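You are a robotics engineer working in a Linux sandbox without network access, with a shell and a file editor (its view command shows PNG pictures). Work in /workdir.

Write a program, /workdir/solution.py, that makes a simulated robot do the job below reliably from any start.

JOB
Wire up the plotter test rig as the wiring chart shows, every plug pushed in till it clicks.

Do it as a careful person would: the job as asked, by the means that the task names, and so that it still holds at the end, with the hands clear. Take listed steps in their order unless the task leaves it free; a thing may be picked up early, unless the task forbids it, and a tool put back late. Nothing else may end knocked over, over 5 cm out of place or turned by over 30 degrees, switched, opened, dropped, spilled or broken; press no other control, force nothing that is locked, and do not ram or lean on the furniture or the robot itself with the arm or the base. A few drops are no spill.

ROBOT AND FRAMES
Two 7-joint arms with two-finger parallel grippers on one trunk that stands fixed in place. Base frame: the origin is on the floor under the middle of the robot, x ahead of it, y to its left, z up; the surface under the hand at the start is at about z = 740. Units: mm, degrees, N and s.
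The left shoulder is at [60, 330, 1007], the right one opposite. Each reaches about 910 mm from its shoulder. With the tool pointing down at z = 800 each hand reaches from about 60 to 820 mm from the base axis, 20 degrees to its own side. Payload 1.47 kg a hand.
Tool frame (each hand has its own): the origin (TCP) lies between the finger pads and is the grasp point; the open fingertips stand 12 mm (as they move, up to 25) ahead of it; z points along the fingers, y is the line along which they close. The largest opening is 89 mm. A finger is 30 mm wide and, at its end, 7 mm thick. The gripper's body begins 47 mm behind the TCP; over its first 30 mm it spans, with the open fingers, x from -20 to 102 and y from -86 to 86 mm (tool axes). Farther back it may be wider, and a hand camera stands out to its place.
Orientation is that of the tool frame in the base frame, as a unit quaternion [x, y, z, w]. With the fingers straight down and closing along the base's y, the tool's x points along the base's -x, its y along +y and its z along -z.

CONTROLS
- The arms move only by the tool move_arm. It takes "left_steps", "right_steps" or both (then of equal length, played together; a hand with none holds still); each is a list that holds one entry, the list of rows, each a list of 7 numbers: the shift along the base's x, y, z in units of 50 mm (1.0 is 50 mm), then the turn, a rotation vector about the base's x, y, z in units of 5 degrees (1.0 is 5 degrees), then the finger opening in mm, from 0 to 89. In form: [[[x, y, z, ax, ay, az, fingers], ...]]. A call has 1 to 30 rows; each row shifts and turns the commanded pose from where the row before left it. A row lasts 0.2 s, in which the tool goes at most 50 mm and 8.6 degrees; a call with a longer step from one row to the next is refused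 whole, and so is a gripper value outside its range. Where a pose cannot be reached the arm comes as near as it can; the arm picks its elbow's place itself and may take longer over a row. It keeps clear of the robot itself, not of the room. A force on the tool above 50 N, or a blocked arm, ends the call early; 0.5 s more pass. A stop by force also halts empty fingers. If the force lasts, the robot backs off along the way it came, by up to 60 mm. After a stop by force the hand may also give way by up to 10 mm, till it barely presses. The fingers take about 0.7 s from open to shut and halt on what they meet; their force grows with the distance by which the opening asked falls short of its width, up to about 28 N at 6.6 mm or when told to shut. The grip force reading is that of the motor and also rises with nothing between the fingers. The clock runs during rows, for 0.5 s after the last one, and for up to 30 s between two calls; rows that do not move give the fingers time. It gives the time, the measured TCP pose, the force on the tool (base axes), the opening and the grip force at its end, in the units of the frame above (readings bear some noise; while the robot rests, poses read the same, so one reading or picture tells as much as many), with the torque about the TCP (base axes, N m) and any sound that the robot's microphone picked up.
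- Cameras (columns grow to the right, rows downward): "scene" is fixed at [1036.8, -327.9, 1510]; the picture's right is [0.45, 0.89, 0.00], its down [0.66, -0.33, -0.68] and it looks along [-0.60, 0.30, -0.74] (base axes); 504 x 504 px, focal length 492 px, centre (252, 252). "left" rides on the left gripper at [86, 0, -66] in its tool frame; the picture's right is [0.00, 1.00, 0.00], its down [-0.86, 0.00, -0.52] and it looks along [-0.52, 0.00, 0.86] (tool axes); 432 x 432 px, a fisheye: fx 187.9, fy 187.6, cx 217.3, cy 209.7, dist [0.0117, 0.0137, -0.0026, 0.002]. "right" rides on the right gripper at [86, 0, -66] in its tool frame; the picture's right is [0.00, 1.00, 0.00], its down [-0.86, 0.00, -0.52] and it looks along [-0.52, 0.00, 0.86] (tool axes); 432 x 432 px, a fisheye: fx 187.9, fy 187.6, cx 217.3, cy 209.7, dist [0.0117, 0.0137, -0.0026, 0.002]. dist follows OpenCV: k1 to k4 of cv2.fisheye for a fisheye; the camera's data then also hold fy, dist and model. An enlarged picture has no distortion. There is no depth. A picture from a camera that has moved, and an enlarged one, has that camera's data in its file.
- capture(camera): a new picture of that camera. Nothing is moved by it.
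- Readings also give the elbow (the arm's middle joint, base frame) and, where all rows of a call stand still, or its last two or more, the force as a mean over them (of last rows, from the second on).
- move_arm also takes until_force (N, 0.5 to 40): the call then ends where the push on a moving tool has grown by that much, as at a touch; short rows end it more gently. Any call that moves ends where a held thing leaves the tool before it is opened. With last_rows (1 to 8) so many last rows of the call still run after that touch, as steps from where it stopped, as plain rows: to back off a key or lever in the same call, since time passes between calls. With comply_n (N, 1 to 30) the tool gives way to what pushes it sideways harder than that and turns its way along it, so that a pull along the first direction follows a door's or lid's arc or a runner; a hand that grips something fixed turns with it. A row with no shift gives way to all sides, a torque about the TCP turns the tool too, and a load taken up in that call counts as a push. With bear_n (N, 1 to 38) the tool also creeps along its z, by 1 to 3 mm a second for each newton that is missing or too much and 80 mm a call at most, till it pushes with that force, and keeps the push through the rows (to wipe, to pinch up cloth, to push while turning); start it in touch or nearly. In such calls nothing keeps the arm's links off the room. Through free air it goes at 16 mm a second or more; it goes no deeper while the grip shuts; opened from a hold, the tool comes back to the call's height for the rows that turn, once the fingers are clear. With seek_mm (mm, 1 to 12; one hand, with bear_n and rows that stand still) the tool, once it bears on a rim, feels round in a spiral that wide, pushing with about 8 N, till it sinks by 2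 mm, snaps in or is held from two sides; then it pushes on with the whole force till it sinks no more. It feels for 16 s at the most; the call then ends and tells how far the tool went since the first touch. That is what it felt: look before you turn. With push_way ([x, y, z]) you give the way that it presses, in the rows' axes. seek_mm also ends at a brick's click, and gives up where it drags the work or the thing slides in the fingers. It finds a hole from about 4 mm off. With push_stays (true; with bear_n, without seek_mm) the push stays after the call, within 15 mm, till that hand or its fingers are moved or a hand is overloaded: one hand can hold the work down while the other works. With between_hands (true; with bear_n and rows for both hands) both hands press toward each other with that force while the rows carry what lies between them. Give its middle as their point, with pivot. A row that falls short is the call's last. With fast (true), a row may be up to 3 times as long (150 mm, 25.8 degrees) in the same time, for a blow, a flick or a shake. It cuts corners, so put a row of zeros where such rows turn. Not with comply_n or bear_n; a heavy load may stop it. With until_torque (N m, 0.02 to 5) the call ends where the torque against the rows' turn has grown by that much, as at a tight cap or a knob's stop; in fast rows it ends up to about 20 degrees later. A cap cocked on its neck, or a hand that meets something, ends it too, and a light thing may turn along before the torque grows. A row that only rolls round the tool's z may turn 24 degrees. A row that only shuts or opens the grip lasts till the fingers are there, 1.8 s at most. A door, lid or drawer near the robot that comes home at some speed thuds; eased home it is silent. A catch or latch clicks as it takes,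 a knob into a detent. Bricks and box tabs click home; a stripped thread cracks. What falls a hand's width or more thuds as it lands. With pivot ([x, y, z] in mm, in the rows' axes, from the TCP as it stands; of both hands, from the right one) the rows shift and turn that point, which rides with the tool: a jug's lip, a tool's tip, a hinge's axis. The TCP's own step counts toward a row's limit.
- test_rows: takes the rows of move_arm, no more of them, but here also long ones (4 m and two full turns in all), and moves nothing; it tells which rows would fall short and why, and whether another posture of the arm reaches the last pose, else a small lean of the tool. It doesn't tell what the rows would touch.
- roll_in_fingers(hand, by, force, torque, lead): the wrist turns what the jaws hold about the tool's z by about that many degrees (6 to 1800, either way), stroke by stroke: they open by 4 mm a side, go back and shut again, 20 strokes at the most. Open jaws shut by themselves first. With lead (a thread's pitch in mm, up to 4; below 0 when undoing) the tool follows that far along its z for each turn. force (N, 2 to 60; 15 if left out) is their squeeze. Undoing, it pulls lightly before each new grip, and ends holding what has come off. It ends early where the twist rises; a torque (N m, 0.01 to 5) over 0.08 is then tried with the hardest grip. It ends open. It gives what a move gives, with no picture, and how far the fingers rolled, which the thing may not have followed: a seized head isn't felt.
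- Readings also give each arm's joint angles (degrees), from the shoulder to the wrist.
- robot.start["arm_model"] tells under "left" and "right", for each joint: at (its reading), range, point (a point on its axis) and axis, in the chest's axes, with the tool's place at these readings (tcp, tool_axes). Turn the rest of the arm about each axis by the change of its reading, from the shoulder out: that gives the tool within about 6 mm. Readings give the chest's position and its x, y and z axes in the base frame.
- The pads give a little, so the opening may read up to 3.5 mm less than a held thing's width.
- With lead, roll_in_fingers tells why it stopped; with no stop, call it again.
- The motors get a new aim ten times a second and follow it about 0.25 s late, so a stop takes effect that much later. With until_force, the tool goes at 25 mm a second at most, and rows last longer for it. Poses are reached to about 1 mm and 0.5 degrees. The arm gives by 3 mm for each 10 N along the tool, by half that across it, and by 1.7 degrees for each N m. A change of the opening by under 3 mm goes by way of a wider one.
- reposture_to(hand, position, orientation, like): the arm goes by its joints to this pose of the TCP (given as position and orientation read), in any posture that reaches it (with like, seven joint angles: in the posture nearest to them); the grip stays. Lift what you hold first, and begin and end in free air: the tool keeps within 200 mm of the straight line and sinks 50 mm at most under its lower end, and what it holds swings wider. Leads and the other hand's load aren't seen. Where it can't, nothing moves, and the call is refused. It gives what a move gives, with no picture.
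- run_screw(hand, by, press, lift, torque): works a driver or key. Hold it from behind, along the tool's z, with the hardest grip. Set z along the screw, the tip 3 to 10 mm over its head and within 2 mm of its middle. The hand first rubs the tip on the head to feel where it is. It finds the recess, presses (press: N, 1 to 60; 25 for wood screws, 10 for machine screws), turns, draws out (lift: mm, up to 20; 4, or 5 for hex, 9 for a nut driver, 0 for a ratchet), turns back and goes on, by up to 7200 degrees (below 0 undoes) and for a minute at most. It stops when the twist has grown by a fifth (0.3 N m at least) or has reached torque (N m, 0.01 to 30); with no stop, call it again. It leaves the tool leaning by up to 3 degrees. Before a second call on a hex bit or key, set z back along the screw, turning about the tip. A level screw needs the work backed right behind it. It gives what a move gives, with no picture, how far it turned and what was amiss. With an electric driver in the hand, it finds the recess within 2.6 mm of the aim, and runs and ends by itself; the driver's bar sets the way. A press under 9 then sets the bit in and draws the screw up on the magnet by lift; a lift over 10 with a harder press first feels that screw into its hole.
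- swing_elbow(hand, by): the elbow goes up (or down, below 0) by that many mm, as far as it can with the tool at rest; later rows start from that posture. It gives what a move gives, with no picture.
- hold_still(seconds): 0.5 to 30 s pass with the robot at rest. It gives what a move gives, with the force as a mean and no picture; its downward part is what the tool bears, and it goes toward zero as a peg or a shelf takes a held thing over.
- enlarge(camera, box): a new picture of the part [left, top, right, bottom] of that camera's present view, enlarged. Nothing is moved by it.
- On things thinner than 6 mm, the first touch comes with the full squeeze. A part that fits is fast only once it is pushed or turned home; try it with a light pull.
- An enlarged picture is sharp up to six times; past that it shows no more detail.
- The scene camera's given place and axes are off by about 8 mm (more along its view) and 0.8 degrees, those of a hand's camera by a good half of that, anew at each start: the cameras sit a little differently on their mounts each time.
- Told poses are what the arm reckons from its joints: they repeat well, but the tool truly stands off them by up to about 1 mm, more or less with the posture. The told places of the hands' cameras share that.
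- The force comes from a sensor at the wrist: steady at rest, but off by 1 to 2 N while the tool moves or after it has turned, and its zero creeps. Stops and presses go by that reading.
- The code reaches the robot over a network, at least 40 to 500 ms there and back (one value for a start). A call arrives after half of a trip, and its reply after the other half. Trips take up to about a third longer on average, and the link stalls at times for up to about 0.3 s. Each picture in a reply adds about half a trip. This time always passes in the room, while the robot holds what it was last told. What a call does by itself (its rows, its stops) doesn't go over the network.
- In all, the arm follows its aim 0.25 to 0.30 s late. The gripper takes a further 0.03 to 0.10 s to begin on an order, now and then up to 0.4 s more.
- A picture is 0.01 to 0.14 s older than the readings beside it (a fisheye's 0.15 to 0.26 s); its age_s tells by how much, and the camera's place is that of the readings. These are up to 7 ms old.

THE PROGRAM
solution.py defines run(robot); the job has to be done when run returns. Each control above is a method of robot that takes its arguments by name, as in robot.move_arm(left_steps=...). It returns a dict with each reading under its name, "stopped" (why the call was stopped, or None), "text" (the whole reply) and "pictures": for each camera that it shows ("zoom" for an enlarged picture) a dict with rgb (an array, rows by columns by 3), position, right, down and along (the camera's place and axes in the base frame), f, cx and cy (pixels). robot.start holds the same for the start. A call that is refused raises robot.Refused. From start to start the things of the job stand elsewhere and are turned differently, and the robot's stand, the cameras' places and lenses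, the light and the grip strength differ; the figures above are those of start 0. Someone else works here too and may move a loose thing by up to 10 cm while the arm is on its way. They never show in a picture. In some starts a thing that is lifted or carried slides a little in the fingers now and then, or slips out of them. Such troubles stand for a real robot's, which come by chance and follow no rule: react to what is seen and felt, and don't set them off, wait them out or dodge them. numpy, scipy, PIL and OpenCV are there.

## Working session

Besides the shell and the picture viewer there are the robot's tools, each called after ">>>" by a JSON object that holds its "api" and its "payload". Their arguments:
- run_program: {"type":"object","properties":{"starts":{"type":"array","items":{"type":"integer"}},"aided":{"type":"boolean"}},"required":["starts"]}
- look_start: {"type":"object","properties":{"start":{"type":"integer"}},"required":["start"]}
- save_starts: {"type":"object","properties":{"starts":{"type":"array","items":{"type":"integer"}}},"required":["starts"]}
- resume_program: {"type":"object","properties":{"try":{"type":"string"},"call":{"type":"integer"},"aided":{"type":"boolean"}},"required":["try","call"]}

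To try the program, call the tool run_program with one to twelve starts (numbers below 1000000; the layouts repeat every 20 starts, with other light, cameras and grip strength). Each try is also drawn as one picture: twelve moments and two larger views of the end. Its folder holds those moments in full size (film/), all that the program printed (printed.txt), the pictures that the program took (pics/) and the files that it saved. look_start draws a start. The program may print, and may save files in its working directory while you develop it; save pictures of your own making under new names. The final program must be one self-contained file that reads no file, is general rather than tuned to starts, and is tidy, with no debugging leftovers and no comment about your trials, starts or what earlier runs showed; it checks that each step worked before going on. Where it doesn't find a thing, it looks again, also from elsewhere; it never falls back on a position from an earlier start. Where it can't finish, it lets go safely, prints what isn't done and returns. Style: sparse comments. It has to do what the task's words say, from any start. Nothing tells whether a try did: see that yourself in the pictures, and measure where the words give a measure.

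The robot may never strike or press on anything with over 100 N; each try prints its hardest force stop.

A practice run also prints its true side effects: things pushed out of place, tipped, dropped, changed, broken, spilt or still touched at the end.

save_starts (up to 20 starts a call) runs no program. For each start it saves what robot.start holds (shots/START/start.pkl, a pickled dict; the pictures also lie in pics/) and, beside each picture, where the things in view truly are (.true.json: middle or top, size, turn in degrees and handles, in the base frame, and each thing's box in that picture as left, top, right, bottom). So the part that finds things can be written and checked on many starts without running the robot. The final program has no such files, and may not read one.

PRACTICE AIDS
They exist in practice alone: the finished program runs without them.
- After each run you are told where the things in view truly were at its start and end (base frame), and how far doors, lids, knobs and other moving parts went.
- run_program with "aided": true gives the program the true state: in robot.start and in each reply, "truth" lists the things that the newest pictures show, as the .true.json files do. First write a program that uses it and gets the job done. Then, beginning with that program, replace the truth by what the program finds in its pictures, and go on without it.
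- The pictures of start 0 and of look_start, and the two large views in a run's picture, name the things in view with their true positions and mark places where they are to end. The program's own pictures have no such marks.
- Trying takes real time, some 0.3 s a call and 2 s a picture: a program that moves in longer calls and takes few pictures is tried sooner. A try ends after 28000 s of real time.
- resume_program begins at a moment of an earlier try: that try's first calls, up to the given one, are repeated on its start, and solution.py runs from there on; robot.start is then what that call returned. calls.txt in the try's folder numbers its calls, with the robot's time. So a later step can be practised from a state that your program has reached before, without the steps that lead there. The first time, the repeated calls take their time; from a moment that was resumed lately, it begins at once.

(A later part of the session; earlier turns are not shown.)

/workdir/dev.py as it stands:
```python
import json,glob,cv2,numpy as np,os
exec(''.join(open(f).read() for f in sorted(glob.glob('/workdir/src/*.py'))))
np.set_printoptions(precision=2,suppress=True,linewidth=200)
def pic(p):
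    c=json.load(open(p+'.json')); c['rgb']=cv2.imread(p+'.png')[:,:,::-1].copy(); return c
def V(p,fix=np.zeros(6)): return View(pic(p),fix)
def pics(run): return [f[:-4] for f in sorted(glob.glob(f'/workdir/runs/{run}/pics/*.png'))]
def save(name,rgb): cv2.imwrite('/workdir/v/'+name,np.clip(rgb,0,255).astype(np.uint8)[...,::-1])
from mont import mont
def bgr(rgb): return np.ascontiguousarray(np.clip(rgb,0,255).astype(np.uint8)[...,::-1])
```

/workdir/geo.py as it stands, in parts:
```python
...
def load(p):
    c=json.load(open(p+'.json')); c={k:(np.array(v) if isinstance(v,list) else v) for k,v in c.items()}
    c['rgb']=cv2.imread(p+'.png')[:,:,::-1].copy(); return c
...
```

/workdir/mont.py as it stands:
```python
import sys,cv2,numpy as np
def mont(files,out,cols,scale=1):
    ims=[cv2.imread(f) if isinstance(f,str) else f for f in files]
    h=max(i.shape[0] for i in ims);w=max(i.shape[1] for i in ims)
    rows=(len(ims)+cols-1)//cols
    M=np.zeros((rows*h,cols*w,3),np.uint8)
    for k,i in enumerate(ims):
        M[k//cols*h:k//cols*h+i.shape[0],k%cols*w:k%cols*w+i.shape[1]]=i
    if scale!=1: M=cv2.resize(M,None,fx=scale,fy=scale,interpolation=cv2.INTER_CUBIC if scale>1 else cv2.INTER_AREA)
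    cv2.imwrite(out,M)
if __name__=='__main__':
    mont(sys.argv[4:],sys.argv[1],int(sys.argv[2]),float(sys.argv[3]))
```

```bash
cd /workdir && cat lg.sh && ./lg.sh 012_start9 | tr '\n' ';' | sed 's/; >advance/\n>adv/g' | cut -c1-900 | head -20; grep -n "fell short" runs/012_start9/log.txt | head -3; grep -n "fell short" runs/012_start5/log.txt | head; grep -n "fell short" runs/012_start18/log.txt | head
```

```text
#!/bin/sh
# lg.sh RUN : outline of a run
grep -E ">advance|>take|>shift |>fetch|>lift_clear|>unplug|>plug_in|>lay_down|>check_sockets|socket [0-7]|<make_way True|<push_home False|pop|thud|^ *!(advance|recover)|>recover|left the tool" runs/$1/log.txt | sed -e 's/stopped in row [0-9]* ([a-z]* hand): //; s/; the commanded pose.*one//; s/ el \[.*//; s/\[.bear_n.*push_way.\]//; s/  */ /g; s/, fn\]//' | cut -c1-${2:-130}
 >advance [blue]; >shift [red, [P([800.6 93.4 747.2] [ 0. 0. -26.]), P([859.1 61.7 747.5] [ 0. 0. -27.5])]]; >take [red, P([800.6 93.4 747.2] [ 0. 0. -26.]); >lay_down []; <make_way True
>adv [blue]; >shift [yellow, [P([707.9 131. 746.9] [ 0. 0. 15.2]), P([635.2 35. 747.1] [0. 0. 6.8])]]; >take [yellow, P([707.9 131. 746.9] [ 0. 0. 15.2]); >lay_down []; <make_way True
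>adv [blue]; >take [blue, P([442.5 38.1 746.9] [ 0. 0. -0.9]); >plug_in [1]; >unplug [1, 7]; #128 t167 l n8 [567.5, 158.6, 790.7] F [0.2, 0.2, 0.2] g 20.4 pop ; >plug_in [7]
>adv [blue]; >take [blue, P([465.6 42.4 746.3] [ 0. 0. 85.7]); >plug_in [1]
>adv [green]; >take [green, P([539.7 112. 747.3] [ 0. 0. -17.9]); >lift_clear [60.00]; >plug_in [3]; >unplug [3, 6]; #194 t280 l n8 [648.1, 158.9, 791.2] F [0.0, -0.1, -0.2] g 20.4 pop ; >plug_in [6]
>adv [green]; >take [green, P([361.6 -12.9 746. ] [ 0. 0. 95.1]); >plug_in [3]
>adv [red]; >shift [yellow, [P([647.1 48.9 747.5] [0. 0. 7.8]), P([697.1 119.9 747.8] [ 0. 0. 18.])]]; <make_way True
>adv [red]; >shift [red, [P([816. 34.4 748.6] [ 0. 0. -32.]), P([637. 25.9 747.6] [ 0. 0. 24.4])], True]; >take [red, P([816. 34.4 748.6] [ 0. 0. -32.]); >lift_clear [-60]; !advance the right arm did not get there (it fell short); >recover []; >lay_down []; #265 t391 r n1 [533.3, 45.7, 914.3] F [0.2, 0.4, -0.2] g 26.0 thud ; !recover the right arm did not get there (it fell short); >recover []; !recover the right arm did not get there (it fell short); >recover []; !recover the right arm did not get there (it fell short); >recover []; !recover the right arm did not get there (it fell short); >recover []; !recover the right arm did not get there (it fell short); >recover []; !recover the right arm did not get there (it fell short); >recover []; !recover the right arm did not get there (it fell short); >recover []; !recover the right arm did not get there (it fell short); >recover []; !reco
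501:          !lift_clear the right arm did not get there (it fell short)
502:        !shift the right arm did not get there (it fell short)
503:      !free_a_plug the right arm did not get there (it fell short)
488:      !lift_clear the left arm did not get there (it fell short)
489:    !advance the left arm did not get there (it fell short)
1154:          !lift_clear the left arm did not get there (it fell short)
1155:        !fetch the left arm did not get there (it fell short)
1156:      !free_a_plug the left arm did not get there (it fell short)
1157:    !advance the left arm did not get there (it fell short)
726:      !lift_clear the left arm did not get there (it fell short)
727:    !advance the left arm did not get there (it fell short)
```

```bash
cd /workdir && sed -n 485,530p runs/012_start9/log.txt | cut -c1-260; echo ......; sed -n 478,490p runs/012_start5/log.txt | cut -c1-260; echo ....; sed -n 1140,1157p runs/012_start5/log.txt | cut -c1-260; echo ....; sed -n 716,728p runs/012_start18/log.txt | cut -c1-260
```

```text
        >take [red, P([816.   34.4 748.6] [  0.   0. -32.]), fn]
          >shifting_grip [red, P([816.   34.4 748.6] [  0.   0. -32.])]
          <shifting_grip G(right [806.8  19.8 768.9] [148. -50.  -0.] o30 h[-6.   0.  27.6] sp18)
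          >hover [G(right [806.8  19.8 768.9] [148. -50.  -0.] o30 h[-6.   0.  27.6] sp18)]
            #254 t355 l n8 [379.8, 199.7, 1099.7] F [-0.2, 0.1, -0.2] g 88.7     el [-39, 252, 1277]
            #255 t359 r n18 [778.6, -25.2, 813.1] F [-0.2, 0.4, -0.1] g 40.0     el [309, -218, 1125]
          >close_on [red, G(right [806.8  19.8 768.9] [148. -50.  -0.] o30 h[-6.   0.  27.6] sp18)]
            #256 t361 r n3 [798.7, 6.6, 782.3] F [-0.1, -0.1, -0.2] g 29.9     el [324, -208, 1073]
            #257 t363 r n5 [806.9, 19.1, 768.2] F [0.2, 0.0, -0.7] g 29.9 ['until_force']    el [328, -205, 1043]
            #258 t364 r n1 [806.8, 19.4, 768.4] F [0.0, 0.3, 0.3] g 16.0     el [328, -205, 1044]
          #259 t365 r n3 [807.2, 19.5, 791.0] F [0.1, 0.3, -0.2] g 16.0     el [325, -205, 1059]
        >lift_clear [-60]
          #260 t372 r n30 [807.6, 19.2, 1297.4] F [0.4, 0.4, -0.3] g 16.0     el [272, -244, 1197]
          #261 t378 r n26 [351.9, -14.8, 1298.0] F [0.4, 0.2, -0.2] g 16.0     el [67, -202, 1275]
          #262 t381 r n10 [352.0, -14.4, 1297.9] F [-0.1, 0.4, -0.3] g 16.0     el [67, -201, 1275]
          #263 t389 r n30 [535.0, 45.9, 919.0] F [-0.2, 0.1, 0.0] g 16.0     el [351, -389, 1026]
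          !lift_clear the right arm did not get there (it fell short)
        !shift the right arm did not get there (it fell short)
      !free_a_plug the right arm did not get there (it fell short)
    !advance the right arm did not get there (it fell short)
  >recover []
    >lay_down []
      #264 t390 r n6 [533.3, 45.6, 914.4] F [0.4, 0.4, -0.2] g 16.0     el [349, -394, 1036]
      !lay_down the right arm did not get there (it fell short)
    >let_go [right]
      #265 t391 r n1 [533.3, 45.7, 914.3] F [0.2, 0.4, -0.2] g 26.0   thud  el [349, -394, 1036]
      #266 t393 r n3 [524.1, 12.6, 943.8] F [0.1, 0.5, 0.0] g 26.0     el [345, -413, 1023]
      #267 t395 r n14 [430.3, -206.8, 1000.1] F [0.4, 0.3, -0.1] g 26.0     el [295, -503, 1068]
      !let_go the right arm did not get there (it fell short)
    !recover the right arm did not get there (it fell short)
  >recover []
    >let_go [right]
      #268 t396 r n4 [428.2, -210.0, 1009.9] F [0.1, 0.3, -0.4] g 26.0     el [291, -504, 1077]
      !let_go the right arm did not get there (it fell short)
    !recover the right arm did not get there (it fell short)
  >recover []
    >let_go [right]
      #269 t397 r n3 [426.2, -211.9, 1017.6] F [0.4, 0.0, -0.5] g 26.0     el [290, -504, 1081]
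      !let_go the right arm did not get there (it fell short)
    !recover the right arm did not get there (it fell short)
  >recover []
    >let_go [right]
      #270 t398 r n4 [422.7, -215.3, 1027.4] F [0.4, 0.3, -0.5] g 26.0     el [285, -506, 1091]
      !let_go the right arm did not get there (it fell short)
    !recover the right arm did not get there (it fell short)
  >recover []
......
      >plugging_grip [red, P([ 603.8 -103.3  747.2] [-0.1  0.1 50.9]), 2]
      <plugging_grip G(left [ 612.3 -110.2  766.7] [50.9  0.  -0. ] o28 h[-11.    0.   20.2] sp10)
      >close_on [red, G(left [ 612.3 -110.2  766.7] [50.9  0.  -0. ] o28 h[-11.    0.   20.2] sp10)]
        #256 t317 l n3 [612.0, -109.8, 786.8] F [-0.1, -0.3, 0.2] g 28.5     el [291, 164, 1096]
        #257 t318 l n5 [612.4, -110.2, 766.0] F [-0.2, 0.1, -0.1] g 28.5 ['until_force']    el [293, 162, 1087]
        #258 t320 l n1 [612.5, -110.4, 766.1] F [-0.1, 0.2, 0.2] g 16.0     el [293, 161, 1083]
      #259 t321 l n3 [612.7, -110.8, 789.3] F [-0.2, 0.0, -0.3] g 16.0     el [291, 162, 1092]
    >lift_clear [20.00]
      #260 t328 l n30 [612.6, -110.5, 1295.6] F [-1.4, 0.1, 1.1] g 16.0     el [177, 252, 1269]
      #261 t330 l n29 [550.7, -111.5, 1293.0] F [-0.1, -0.5, 1.0] g 16.0     el [240, 199, 1205]
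      !lift_clear the left arm did not get there (it fell short)
    !advance the left arm did not get there (it fell short)
  >recover []
....
      <shift False
      >fetch [yellow, [P([728.7  38.  747.5] [ 0.   0.  -4.6]), P([527.7 -60.1 747.8] [ 0.   0.  46.6])]]
        >hover [G(left [560.1 -91.  764.7] [52.4  0.  -0. ] o18 h[-0.   0.  22.4] sp62)]
          #557 t690 l n11 [560.4, -89.9, 834.7] F [0.1, 0.2, 0.5] g 40.3     el [209, 131, 1171]
        >close_on [yellow, G(left [560.1 -91.  764.7] [52.4  0.  -0. ] o18 h[-45.1   0.   18.4] sp62)]
          #558 t691 l n3 [560.6, -91.9, 785.1] F [-0.2, -0.1, 0.4] g 18.4     el [217, 123, 1153]
          #559 t692 l n1 [559.4, -90.3, 783.8] F [-0.3, 0.5, 0.2] g 18.4     el [217, 123, 1153]
          #560 t693 l n1 [560.6, -91.3, 784.3] F [-0.2, -0.2, 0.3] g 18.4     el [217, 123, 1153]
          #561 t694 l n4 [560.0, -91.1, 765.2] F [0.1, 0.2, 0.1] g 18.4 ['until_force']    el [220, 121, 1146]
          #562 t695 l n1 [560.0, -90.8, 765.1] F [0.2, 0.5, 0.1] g 3.2     el [220, 121, 1146]
        >lift_clear [-60]
          #563 t702 l n30 [559.7, -90.5, 1276.9] F [-0.5, 0.1, 0.4] g 3.2     el [140, 230, 1276]
          #564 t703 l n1 [559.2, -91.1, 1293.5] F [-0.9, 0.2, 0.7] g 3.2     el [139, 232, 1277]
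          #565 t705 l n27 [498.0, -97.3, 1292.2] F [0.0, -0.1, 1.1] g 3.2     el [219, 201, 1223]
          !lift_clear the left arm did not get there (it fell short)
        !fetch the left arm did not get there (it fell short)
      !free_a_plug the left arm did not get there (it fell short)
    !advance the left arm did not get there (it fell short)
....
      <plugging_grip G(left [ 355.2 -111.5  766.7] [96.  0. -0.] o28 h[-11.    0.   20.2] sp185)
      >close_on [yellow, G(left [ 355.2 -111.5  766.7] [96.  0. -0.] o28 h[-11.    0.   20.2] sp185)]
        #367 t615 l n3 [354.7, -111.4, 786.4] F [0.0, -0.1, -0.1] g 27.6     el [8, 85, 1168]
        #368 t617 l n4 [355.8, -111.7, 766.8] F [0.0, 0.0, 0.1] g 27.6 ['until_force']    el [10, 79, 1159]
        #369 t618 l n1 [355.7, -111.7, 767.0] F [0.3, -0.1, 0.1] g 16.0     el [9, 79, 1158]
      #370 t620 l n3 [355.2, -112.3, 790.4] F [-0.1, -0.1, -0.5] g 16.0     el [6, 85, 1168]
    >lift_clear [-60.00]
      #371 t627 l n30 [354.8, -111.9, 1295.1] F [-0.2, -0.2, -0.7] g 16.0     el [35, 205, 1276]
      #372 t629 l n30 [356.1, -106.7, 1294.8] F [0.1, -0.5, -0.1] g 16.0     el [182, 187, 1238]
      #373 t630 l n1 [356.0, -105.8, 1294.6] F [0.0, -0.6, -0.5] g 16.0     el [161, 188, 1248]
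      !lift_clear the left arm did not get there (it fell short)
    !advance the left arm did not get there (it fell short)
  >recover []
```

```bash
cd /workdir && for s in 0 5 18; do echo "== $s"; ./lg.sh 012_start$s 90 | tr '\n' ';' | sed 's/; >advance/\n>adv/g' | cut -c1-700; done; cat ov.py
```

```text
== 0
 >advance [blue]; >shift [yellow, [P([617.7 70.7 747.9] [ 0. 0. 19.6]), P([555.8 47.9 747.8] [ 0. 0. 20.2]); >take [yellow, P([617.7 70.7 747.9] [ 0. 0. 19.6]); >lay_down []; <make_way True
>adv [blue]; >take [blue, P([461. -50.2 746.6] [0. 0. 4.5]); >lift_clear [-20.00]; >plug_in [1]; >unplug [1, 7]; #103 t132 l n8 [516.9, 57.5, 790.7] F [0.1, 0.2, 0.1] g 20.4 pop ; >plug_in [7]
>adv [blue]; >take [blue, P([395.5 -76. 745.7] [ 0. 0. 98.6]); >plug_in [1]
>adv [green]; >take [green, P([505.8 -2. 746.8] [ 0. 0. -14.6]); >plug_in [6]
>adv [green]; >take [green, P([440.7 44.4 746.3] [ 0. 0. 42.8]); >plug_in [3]
>adv [red]; >shift [red, [P([795.1 -52.9 747. ] [ 0. 0. -6.9]), P([727.9 -47.3 748.7] [ 0. 0. -8.6])]; >take [red, P([795.1 -52.9 747. ] [ 0. 0. -6.9]); >lift_clear [-60]; >lay_down []
>adv [red]; >take [red, P([483.7 -26.1 747. ] [0. 0. 0.1]); >plug_in [2]
>adv [red]; >take [red, P([ 286.7 -110.8 744.9] [ 0. 0. 85.3]); >plug_in [4]
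>adv [yellow]; >take [yellow, P([645.6 44.7 747.4] [0. 0. 5.8]); >lift_clear [-60.00]; >plug_in [0]
>adv [yellow]; >shift [yellow, [P([ 289.9 -109.6 746.5] [ 0. 0. 85.5])]]; >take [yellow, P([ 289.9 -109.6 746.5] [ 0. 0. 85.5]); >lay_down []
>adv [yellow]; >shift [yellow, [P([ 293.6 -105.1 746.6] [ 0. 0. 53.7])]]; >take [yellow, P([ 293.6 -105.1 746.6] [ 0. 0. 53.7]); >lay_down []
>adv [yellow]; >take [yellow, P([303.3 -84. 746.9] [ 0. 0. 47.6]); >plug_in [5]; >check_sockets [];socket 0 1.0 [0.8 0.7 0. ];socket 1 0.82 [1. 1.1 0. ];socket 2 0.9 [0.6 0.9 0. ];socket 3 0.9 [0.6 0.9 0.1];socket 4 1.0 [ 1. 0.7 -0.1];socket 5 0.76 [0.3 0.5 0. ];socket 6 0.78 [1.4 1. 0.1];socket 7 0.91 [1.1 1.2 0.1];
== 5
 >advance [blue]; >shift [red, [P([810.8 42.4 746.9] [ 0. 0. -5.5]), P([875.9 36.3 747.2] [ 0. 0. -5.2])]]; >take [red, P([810.8 42.4 746.9] [ 0. 0. -5.5]); >lay_down []; <make_way True
>adv [blue]; >shift [yellow, [P([663.6 41.9 747.9] [ 0. 0. -3.8]), P([729.2 38.1 747.6] [ 0. 0. -4.1]); >take [yellow, P([663.6 41.9 747.9] [ 0. 0. -3.8]); >lay_down []; <make_way True
>adv [blue]; >take [blue, P([372.8 52. 747.1] [ 0. 0. -23.2]); >plug_in [1]; >unplug [1, 7]; #134 t153 l n8 [566.2, 56.8, 790.3] F [-0.1, 0.1, 0.0] g 20.3 pop ; >plug_in [7]
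>adv [blue]; >take [blue, P([477.6 10. 746.7] [ 0. 0. 73.7]); >plug_in [1]
>adv [green]; >take [green, P([547.3 -7.3 747.6] [ 0. 0. -22.6]); >lift_clear [60.00]; >plug_in [3]; >unplug [3, 6]; #212 t263 l n8 [647.5, 57.3, 790.9] F [0.2, 0.0, 0.2] g 20.3 pop ; >plug_in [6]
>adv [green]; >take [green, P([ 394.2 -103.5 748.1] [ 0. 0. 92.1]); >plug_in [3]
>adv [red]; >take [red, P([ 603.8 -103.1 746.5] [ 0. 0. 50.9]); >lift_clear [20.00]; !advance the left arm did not get there (it fell short); >recover []; >lay_down []
>adv [red]; >take [red, P([ 569.7 -172.4 745.9] [ 0. 0. -22.6]); >plug_in [2]
>adv [red]; >take [red, P([ 470. -137.2 749. ] [ 0. 0. 33.3]); !advance the red plug cannot be gripped where it lies; >recover []
>adv [red]; >shift [red, [P([ 470.1 -137.1 748.8] [ 0. 0. 33.7])]]; >take [red, P([ 470.1 -137.1 748.8] [ 0. 0. 33.7]); >lay_down []
>adv [red]; >take [red, P([ 466.9 -124.7 748.8] [ 0. 0. 25.9]); !advance the red plug cannot be gripped where it lies; >recover []
>adv [red]; >shift [red, [P([ 466.9 -124.5 749. ] [ 0. 0. 25.9])]]; >take [red, P([ 466.9 -124.5 749. ] [ 0. 0. 25.9]); >lay_down []
>adv [red]; >take [red, P([ 456.7 -121.7 749.2] [ 0. 0. 27.5]); !advance the red plug cannot be gripped where it lies; >recover []
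>adv [red]; >shift [red, [P([ 456.7 -121.7 749. ] [ 0. 0. 27.3])]]; >take [red, P([ 456.7 -121.7 749. ] [ 0. 0. 27.3]); >lay_down []
>adv [red]; >take [red, P([ 456.4 -135.3 748.4] [ 0. 0. 28.1]); !advance the red plug cannot be gripped where it lies; >recover []
>adv [red]; >shift [red, [P([ 456.2 -135.2 748.1] [ 0. 0. 28.4])]]; >take [red, P([ 456.2 -135.2 748.1] [ 0. 0. 28.4]); >lay_down []
>adv [red]; >take [red, P([ 446. -136. 748.3] [ 0. 0. 30.6]); !advance the red plug cannot be gripped where it lies; >recover []
>adv [red]; >shift [red, [P([ 446.5 -135.7 748.5] [ 0. 0. 30.4])]]; >take [red, P([ 446.5 -135.7 748.5] [ 0. 0. 30.4]); >lay_down []
>adv [red]; >take [red, P([ 443.7 -123.6 748.5] [ 0. 0. 30.5]); !advance the red plug cannot be gripped where it lies; >recover []
>adv [red]; >shift [red, [P([ 443.8 -123.4 748.7] [ 0. 0. 30.8])]]; >take [red, P([ 443.8 -123.4 748.7] [ 0. 0. 30.8]); >lay_down []
>adv [red]; >shift [red, [P([ 438.1 -124.8 748.2] [ 0. 0. 31.6])]]; >unplug [2, 2]; #502 t612 l n8 [614.6, 57.1, 795.3] F [-0.2, 0.2, 0.1] g 16.0 pop ; >lift_clear [20.00]; >plug_in [2]
>adv [red]; >take [red, P([324.1 -31.2 747.5] [ 0. 0. 72.7]); >plug_in [4]
>adv [yellow]; >shift [yellow, [P([728.7 38. 747.5] [ 0. 0. -4.6]), P([527.7 -60.1 747.8] [ 0. 0. 46.6]); >fetch [yellow, [P([728.7 38. 747.5] [ 0. 0. -4.6]), P([527.7 -60.1 747.8] [ 0. 0. 46.6]); >lift_clear [-60]; !advance the left arm did not get there (it fell short); >recover []; >lay_down []
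>adv [yellow]; >take [yellow, P([ 518.8 -158.9 747.2] [ 0. 0. -86.2]); >plug_in [0]
>adv [yellow]; >take [yellow, P([434.5 -51. 748.9] [ 0. 0. 132.5]); >plug_in [5]; >check_sockets [];socket 0 0.99 [-0.6 1.4 0. ];socket 1 0.88 [-0.2 1.9 0. ];socket 2 0.87 [-0.4 1.1 0. ];socket 3 0.88 [-0.3 0.9 0. ];socket 4 0.93 [-0.7 1.6 0. ];socket 5 0.75 [-0.6 1.6 0. ];socket 6 0.8 [-0.3 0.9 -0. ];socket 7 0.91 [-1.2 0.9 0. ];
== 18
 >advance [blue]; >shift [yellow, [P([706.8 67. 746.8] [ 0. 0. 26.8]), P([647.1 38.4 747.2] [ 0. 0. 25.])]]; >take [yellow, P([706.8 67. 746.8] [ 0. 0. 26.8]); >lay_down []; <make_way True
>adv [blue]; >take [blue, P([434.1 -1.1 746.2] [ 0. 0. 27.2]); >lift_clear [-20.00]; >plug_in [1]; >unplug [1, 7]; #104 t167 l n8 [567.8, 57.2, 791.3] F [0.3, -0.1, -0.2] g 20.4 pop ; >plug_in [7]
>adv [blue]; >take [blue, P([ 465.7 -129.6 744.9] [ 0. 0. 114.9]); >plug_in [1]
>adv [green]; >take [green, P([596. -18.4 747.6] [ 0. 0. -82.1]); >lift_clear [60.00]; >plug_in [3]; >unplug [3, 6]; #176 t302 l n8 [647.2, 57.9, 790.5] F [0.0, 0.0, -0.2] g 20.0 pop ; >plug_in [6]
>adv [green]; >take [green, P([ 380.3 -134. 746.5] [ 0. 0. 97.9]); >plug_in [3]
>adv [red]; >shift [yellow, [P([647.2 38.7 746.9] [ 0. 0. 25.]), P([694.7 51.1 746.9] [ 0. 0. 20.7])]; <make_way True
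>adv [red]; >shift [red, [P([833.2 -54.6 746.8] [ 0. 0. -29.1]), P([755.6 -18.4 746.8] [ 0. 0. -29.2]; >take [red, P([833.2 -54.6 746.8] [ 0. 0. -29.1]); >lift_clear [-60]; >lay_down []
>adv [red]; >take [red, P([535.3 -28.4 746.9] [0. 0. 1.4]); >plug_in [2]
>adv [red]; >take [red, P([ 338. -118.6 744.9] [ 0. 0. 86.6]); >plug_in [4]
>adv [yellow]; >shift [yellow, [P([694.6 51.6 746.9] [ 0. 0. 23.6]), P([647.2 38.5 746.9] [ 0. 0. 25.])]; >fetch [yellow, [P([694.6 51.6 746.9] [ 0. 0. 23.6]), P([647.2 38.5 746.9] [ 0. 0. 25.])]; >lift_clear [-60]; >lay_down []
>adv [yellow]; >take [yellow, P([523.8 -19.2 752.3] [ 0. 0. 13.8]); !advance the yellow plug cannot be gripped where it lies; >recover []
>adv [yellow]; >take [yellow, P([ 344.6 -113.9 746.2] [ 0. 0. 95.9]); >lift_clear [-60.00]; !advance the left arm did not get there (it fell short); >recover []; >lay_down []
>adv [yellow]; >take [yellow, P([ 391.7 -135.3 748.2] [ -0. -0. -130.]); !advance the yellow plug cannot be gripped where it lies; >recover []
>adv [yellow]; >take [yellow, P([362.3 -92.7 746.9] [ 0. 0. -70.3]); >lift_clear [-60.00]; >plug_in [0]
>adv [yellow]; >take [yellow, P([ 345.6 -122.3 751.9] [ 0. 0. 28.3]); !advance the yellow plug cannot be gripped where it lies; >recover []
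>adv [yellow]; >shift [yellow, [P([ 345.5 -122.8 751.4] [ 0. 0. 28.2])]]; >take [yellow, P([ 345.5 -122.8 751.4] [ 0. 0. 28.2]); >lay_down []
>adv [yellow]; >take [yellow, P([ 352.8 -150.9 756. ] [ 0. 0. 10.7]); !advance the yellow plug is no longer where it was seen; >recover []
>adv [yellow]; >shift [yellow, [P([ 352.8 -150.7 756.4] [ 0. 0. 10.7])]]; >take [yellow, P([ 352.8 -150.7 756.4] [ 0. 0. 10.7]); >lay_down []
>adv [yellow]; >shift [yellow, [P([ 350.1 -156.6 754.9] [ 0. 0. -4.1])]]; >unplug [0, 0]; #560 t902 l n8 [534.9, 57.4, 796.5] F [0.5, 0.3, 0.3] g 16.0 pop ; >lift_clear [-60.00]; >plug_in [0]
>adv [yellow]; >shift [yellow, [P([ 349.9 -118.1 751.8] [ 0. 0. 28.8])]]; >unplug [0, 0]; #592 t963 l n8 [534.7, 57.0, 796.2] F [0.2, 0.2, 0.3] g 16.0 pop ; >lift_clear [-60.00]; >plug_in [0]
>adv [yellow]; >take [yellow, P([344.7 -86.8 751.1] [ 0. 0. 28.]); !advance the yellow plug cannot be gripped where it lies; >recover []
>adv [yellow]; >shift [yellow, [P([344.6 -86.7 751.2] [ 0. 0. 27.8])]]; >take [yellow, P([344.6 -86.7 751.2] [ 0. 0. 27.8]); >lay_down []
>adv [yellow]; >take [yellow, P([353. -82.6 749.6] [0. 0. 1.4]); !advance the yellow plug is no longer where it was seen; >recover []
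>adv [yellow]; >unplug [0, 0]; #673 t1092 l n8 [534.0, 57.3, 795.4] F [0.3, 0.0, -0.1] g 16.0 pop ; >lift_clear [-60.00]; >plug_in [0]
>adv [yellow]; >shift [yellow, [P([349. -85.4 751.1] [ 0. 0. 27.7])]]; >unplug [0, 0]; #708 t1155 l n8 [534.4, 57.2, 795.7] F [0.1, 0.1, -0.2] g 16.0 pop ; >lift_clear [-60.00]; >plug_in [0]
>adv [yellow]; >take [yellow, P([344. -58.6 746.8] [ 0. 0. 24.3]); !advance the yellow plug cannot be gripped where it lies; >recover [];
from dev import *
import sys,pickle
def state(run):
    s=pickle.load(open(f'runs/{run}/state.pkl','rb')); return Pose(*s['rig']),s['fix'],s
def overviews(run,step=1.7):
    rig,fix,_=state(run); out=[]; last=None
    P=[p for p in pics(run) if p.endswith('zoom')]; J=[json.load(open(p+'.json')) for p in P]
    wide=[i for i in range(len(P)-1) if J[i]['f']<400 and J[i+1]['f']<400 and J[i]['position']==J[i+1]['position'] or False]
    wide=[i for i in range(len(P)-1) if J[i]['f']<400 and J[i+1]['f']<400 and length(np.subtract(J[i]['position'],J[i+1]['position']))<2]
    sh=Sheet(rig.then(level(5)),(-330,340),(-310,20),step)
    for i in wide:
        rgb=np.zeros(sh.points.shape,np.float32)
        for k in (i,i+1):
            v=V(P[k],fix); ok=v.sees(sh.points); rgb[ok]=v.sample(sh.points)[ok]
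        im=bgr(rgb)
        m=np.array([tint(rgb,c)>1.2 for c in COLOURS])[:,20:,20:-20]
        if last is not None and sum((a&~cv2.dilate(b.astype(np.uint8),disc(2)).astype(bool)).sum() for a,b in zip(m,last))<20: continue
        last=m
        cv2.putText(im,run[9:]+' '+P[i].split('/')[-1][:-5],(4,im.shape[0]-5),0,.5,(255,255,255),1); out.append(im)
    return out
if __name__=='__main__':
    n=int(os.environ.get('N',16)); a=int(os.environ.get('A',0)); st=float(os.environ.get('S',1.7))
    mont([im for r in sys.argv[1:] for im in overviews(r,st)[a:a+n]],'v/a.png',4 if st>1.5 else 3 if st>1.1 else 2,1)
```

```bash
cd /workdir && A=1 N=20 python3 ov.py 012_start18 && cp v/a.png v/a18.png && A=1 N=20 python3 ov.py 012_start5 && cp v/a.png v/a5.png && A=1 N=20 python3 ov.py 012_start0 012_start9
```

```text
(no output)
```

View /workdir/v/a18.png

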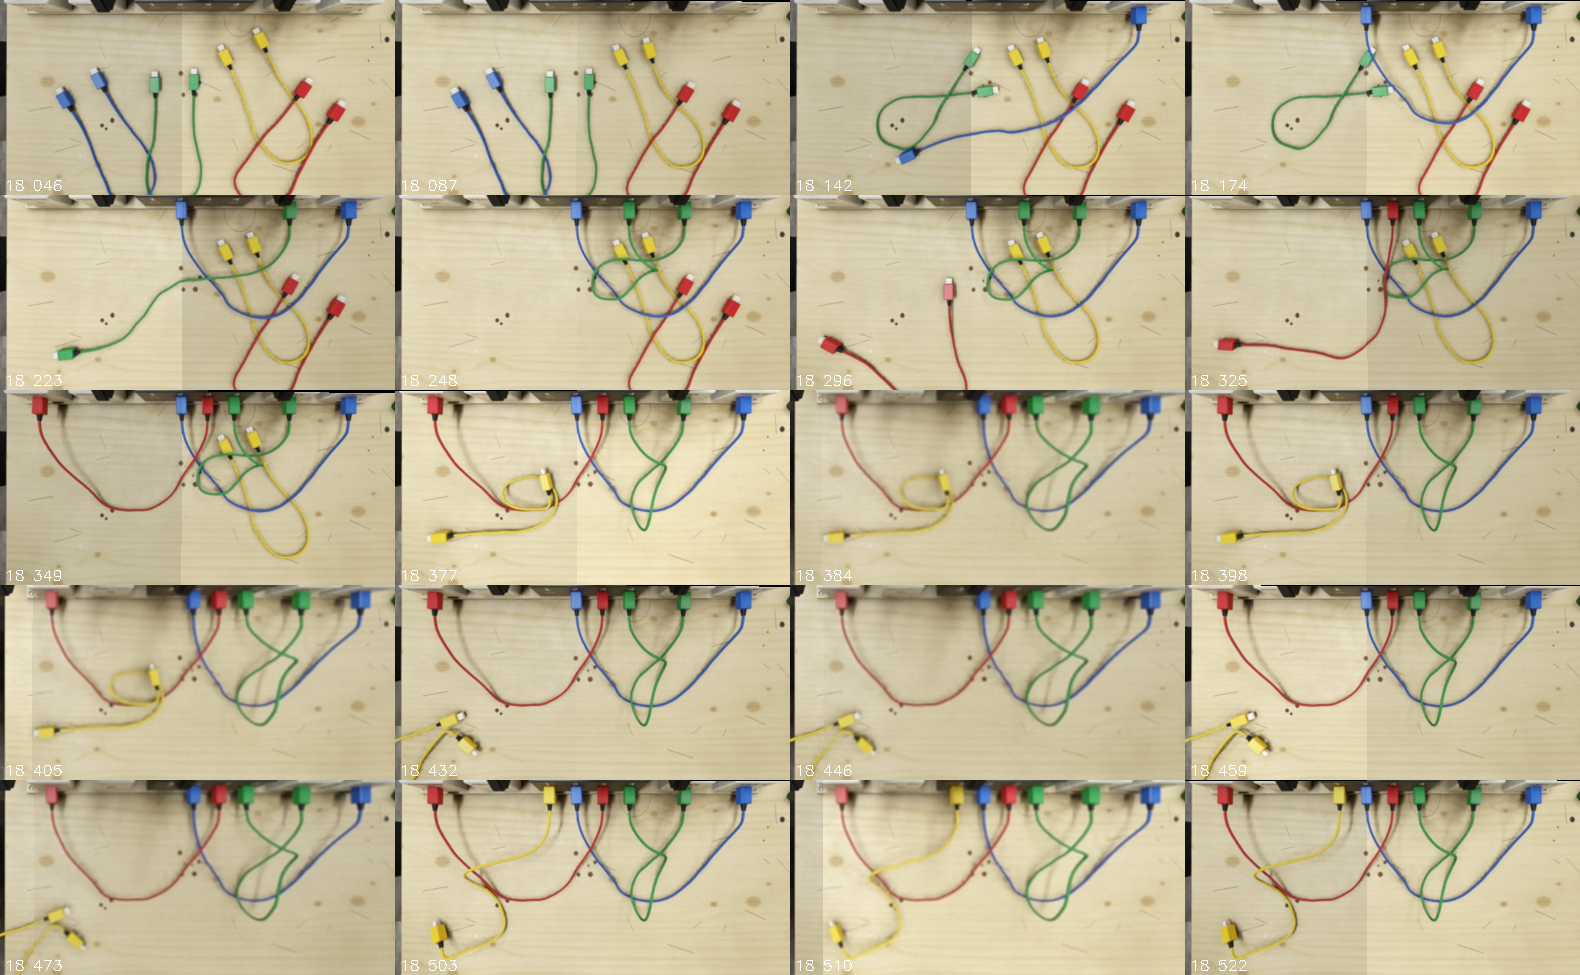

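View /workdir/v/a5.png

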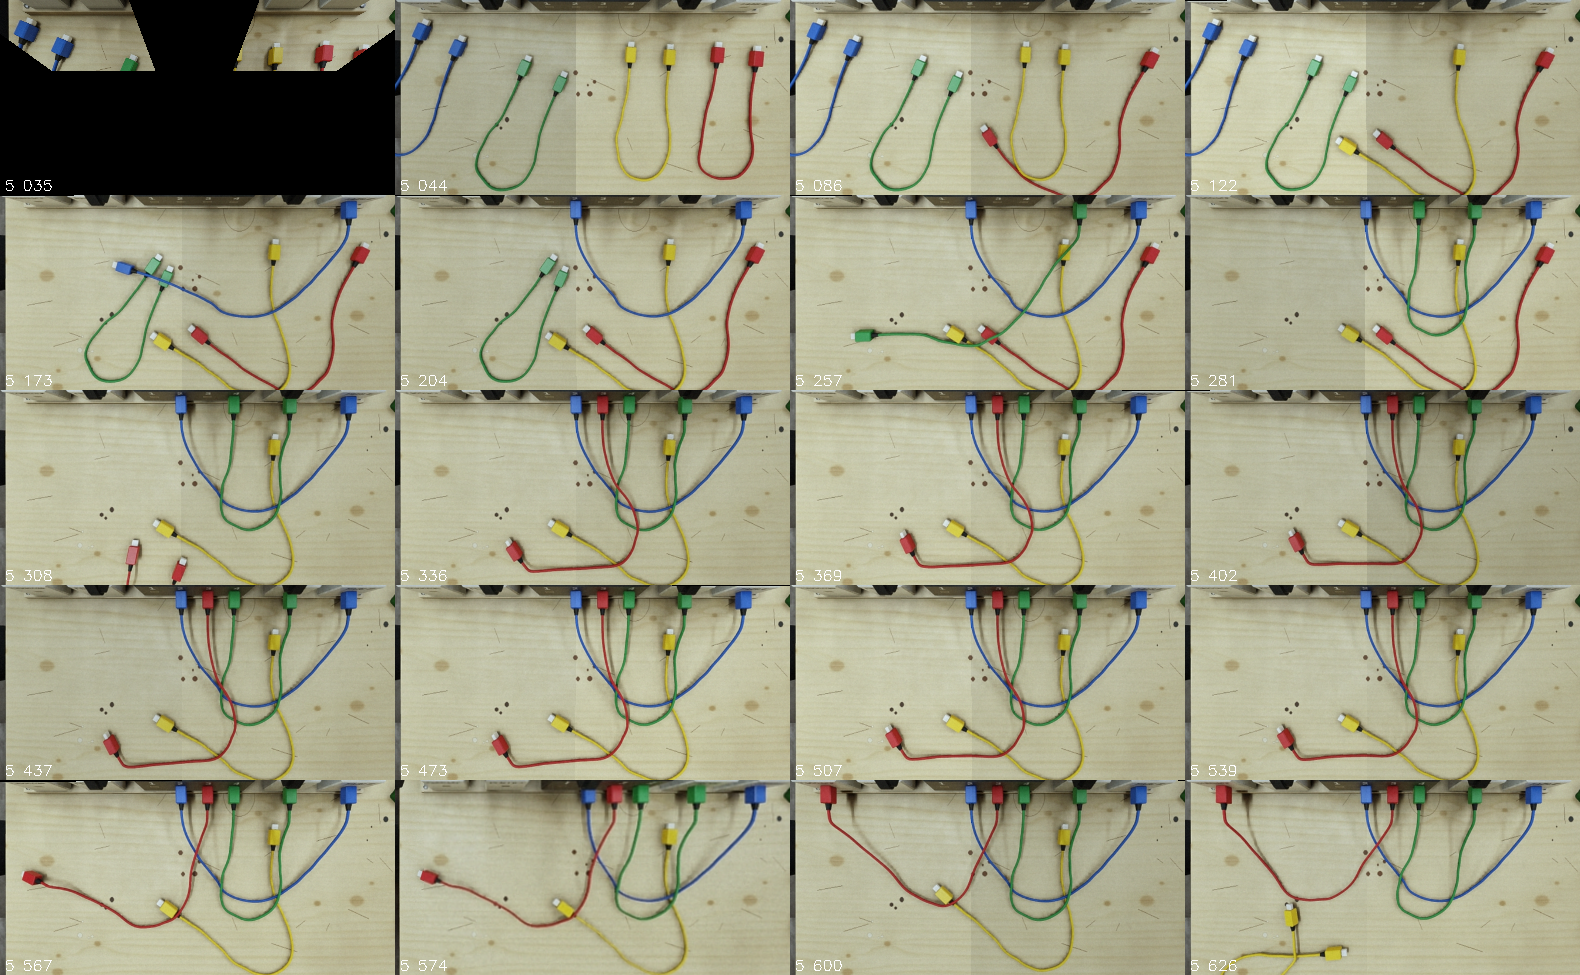

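View /workdir/v/a.png

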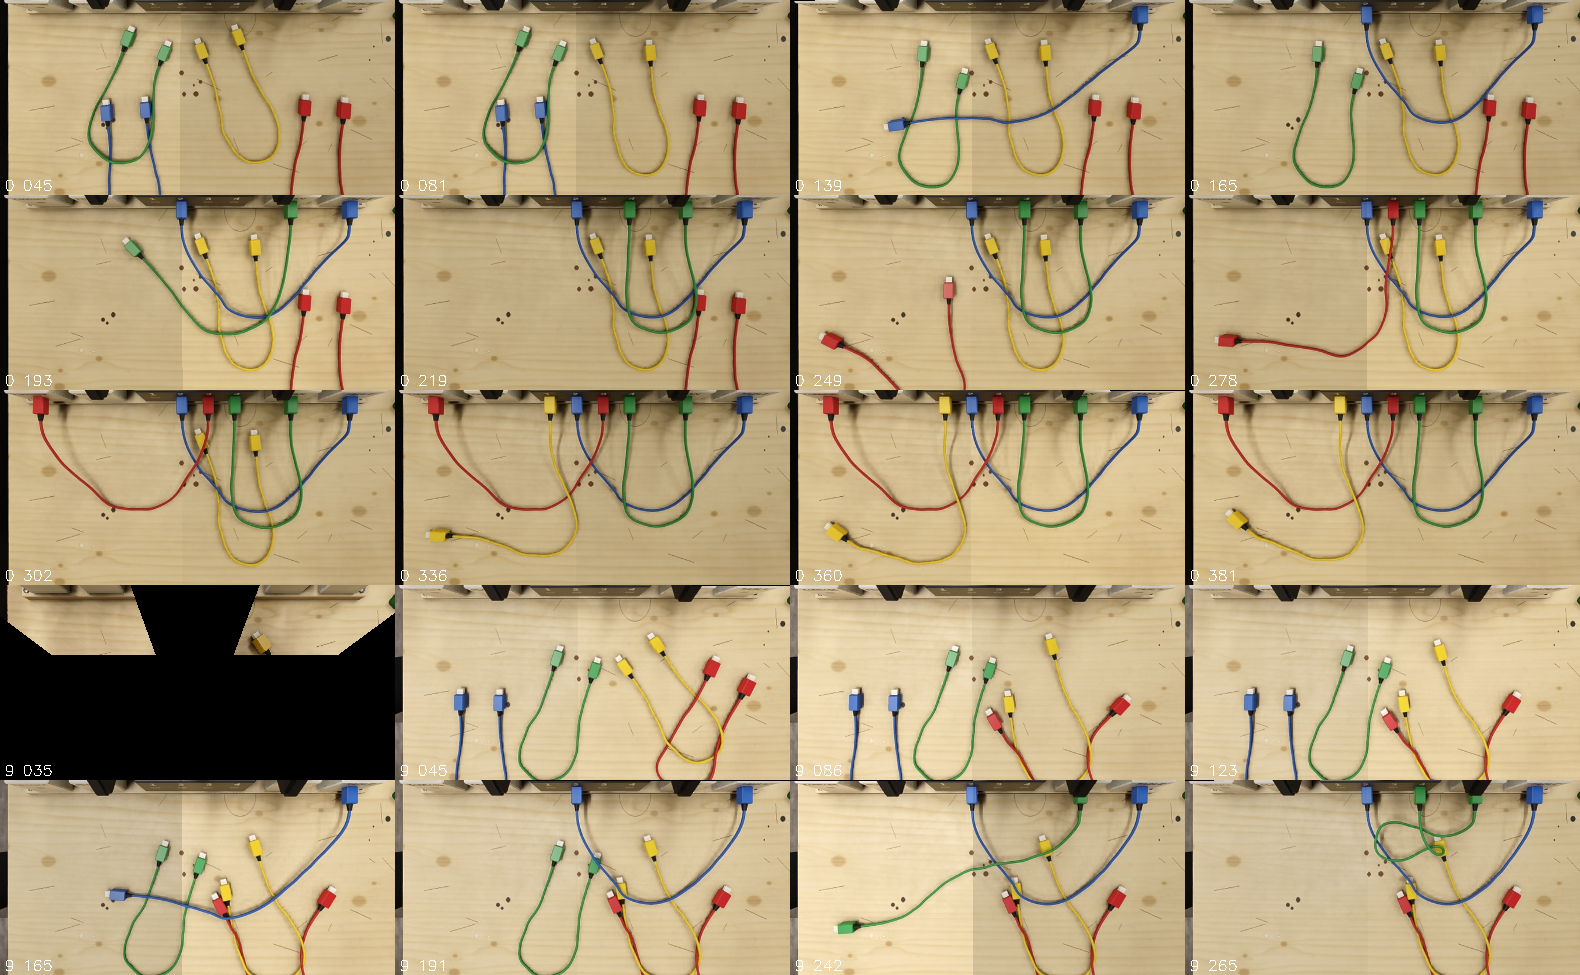

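```bash
cd /workdir && cat dev.py reach.py | head -90; python3 - <<'E'
import pickle,numpy as np
s=pickle.load(open('/workdir/shots/0/start.pkl','rb'))
for side in ('left','right'):
    m=s['arm_model'][side]
    print(side, {k:(v if k!='joints' else None) for k,v in m.items()} if isinstance(m,dict) else m)
    if isinstance(m,dict) and 'joints' in m:
        for j in m['joints']: print('  ',j)
E
sed -n '/^#26[0-9]\|^26[0-9]/p' runs/012_start9/calls.txt | cut -c1-300 | head -8; ls runs/012_start9
```

```text
import json,glob,cv2,numpy as np,os
exec(''.join(open(f).read() for f in sorted(glob.glob('/workdir/src/*.py'))))
np.set_printoptions(precision=2,suppress=True,linewidth=200)
def pic(p):
    c=json.load(open(p+'.json')); c['rgb']=cv2.imread(p+'.png')[:,:,::-1].copy(); return c
def V(p,fix=np.zeros(6)): return View(pic(p),fix)
def pics(run): return [f[:-4] for f in sorted(glob.glob(f'/workdir/runs/{run}/pics/*.png'))]
def save(name,rgb): cv2.imwrite('/workdir/v/'+name,np.clip(rgb,0,255).astype(np.uint8)[...,::-1])
from mont import mont
def bgr(rgb): return np.ascontiguousarray(np.clip(rgb,0,255).astype(np.uint8)[...,::-1])
import numpy as np,json
from xlib import *
def need(S,P,R,d=17):
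    z=R[:,2]; v=P-S-(247+d)*z; a=v@z; p=np.linalg.norm(v-a*z)
    return np.hypot(a,p-76)
S=np.array([60,330,1007.])
for s in range(20):
    th=[t for c in ['scene','left','right'] for t in json.load(open(f'shots/{s}/pics/000_{c}.true.json'))['things'] if 'wiring' in t['name']][0]['centre']
    out=[]
    for dx in (232,143,57):
        P=np.array([th[0]+dx,th[1]-180-40,779.])
        out.append([int(need(S,P,ori(0,0,r))) for r in (0,25,32,39,45)])
    print(s,th[:2],out)
left {'at': [42.21, -16.21, -5.31, 111.0, -1.48, 85.14, -142.79], 'range': [[-175.0, 175.0], [-116.0, 118.0], [-175.0, 175.0], [-3.0, 181.0], [-175.0, 175.0], [-95.0, 178.0], [-175.0, 175.0]], 'point': [[60.0, 330.0, 0.0], [60.0, 330.0, 0.0], [-0.6, 384.9, 281.4], [39.9, 354.8, 295.9], [318.0, 145.9, 344.2], [318.0, 145.9, 344.2], [378.5, 99.9, 247.2]], 'axis': [[0.0, 0.0, -1.0], [0.6719, 0.7407, 0.0], [0.2067, -0.1875, -0.9603], [0.6032, 0.7972, -0.0258], [-0.7932, 0.603, 0.0846], [0.6052, 0.7961, -0.0001], [-0.0001, 0.0002, 1.0]], 'slides': [False, False, False, False, False, False, False], 'tcp': [378.5, 99.9, 97.4], 'tool_axes': [[-1.0, 0.0006, -0.0001], [0.0006, 1.0, -0.0002], [0.0001, -0.0002, -1.0]]}
right {'at': [80.27, -32.92, -47.49, 123.22, -23.97, 81.19, -138.27], 'range': [[-175.0, 175.0], [-116.0, 118.0], [-175.0, 175.0], [-3.0, 181.0], [-175.0, 175.0], [-95.0, 178.0], [-175.0, 175.0]], 'point': [[60.0, -330.0, 0.0], [60.0, -330.0, 0.0], [33.1, -486.9, 246.0], [76.3, -464.1, 265.2], [358.1, -255.4, 283.0], [358.1, -255.4, 283.0], [415.0, -204.9, 186.0]], 'axis': [[0.0, 0.0, 1.0], [-0.9856, 0.169, 0.0], [-0.0919, -0.5356, 0.8395], [-0.5615, 0.7241, 0.4006], [0.7383, 0.657, -0.1527], [-0.6649, 0.747, -0.0009], [0.0011, -0.0003, -1.0]], 'slides': [False, False, False, False, False, False, False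], 'tcp': [415.1, -204.9, 36.2], 'tool_axes': [[-1.0, 0.001, -0.0011], [0.001, 1.0, -0.0003], [0.0011, -0.0003, -1.0]]}
260 372.0 s move_arm
261 378.0 s move_arm
262 380.8 s move_arm
263 388.9 s move_arm
264 390.3 s move_arm
265 391.4 s move_arm
266 392.8 s move_arm
267 395.2 s move_arm
calls.txt
film
film.png
log.txt
pics
printed.txt
solution.py
state.pkl
```

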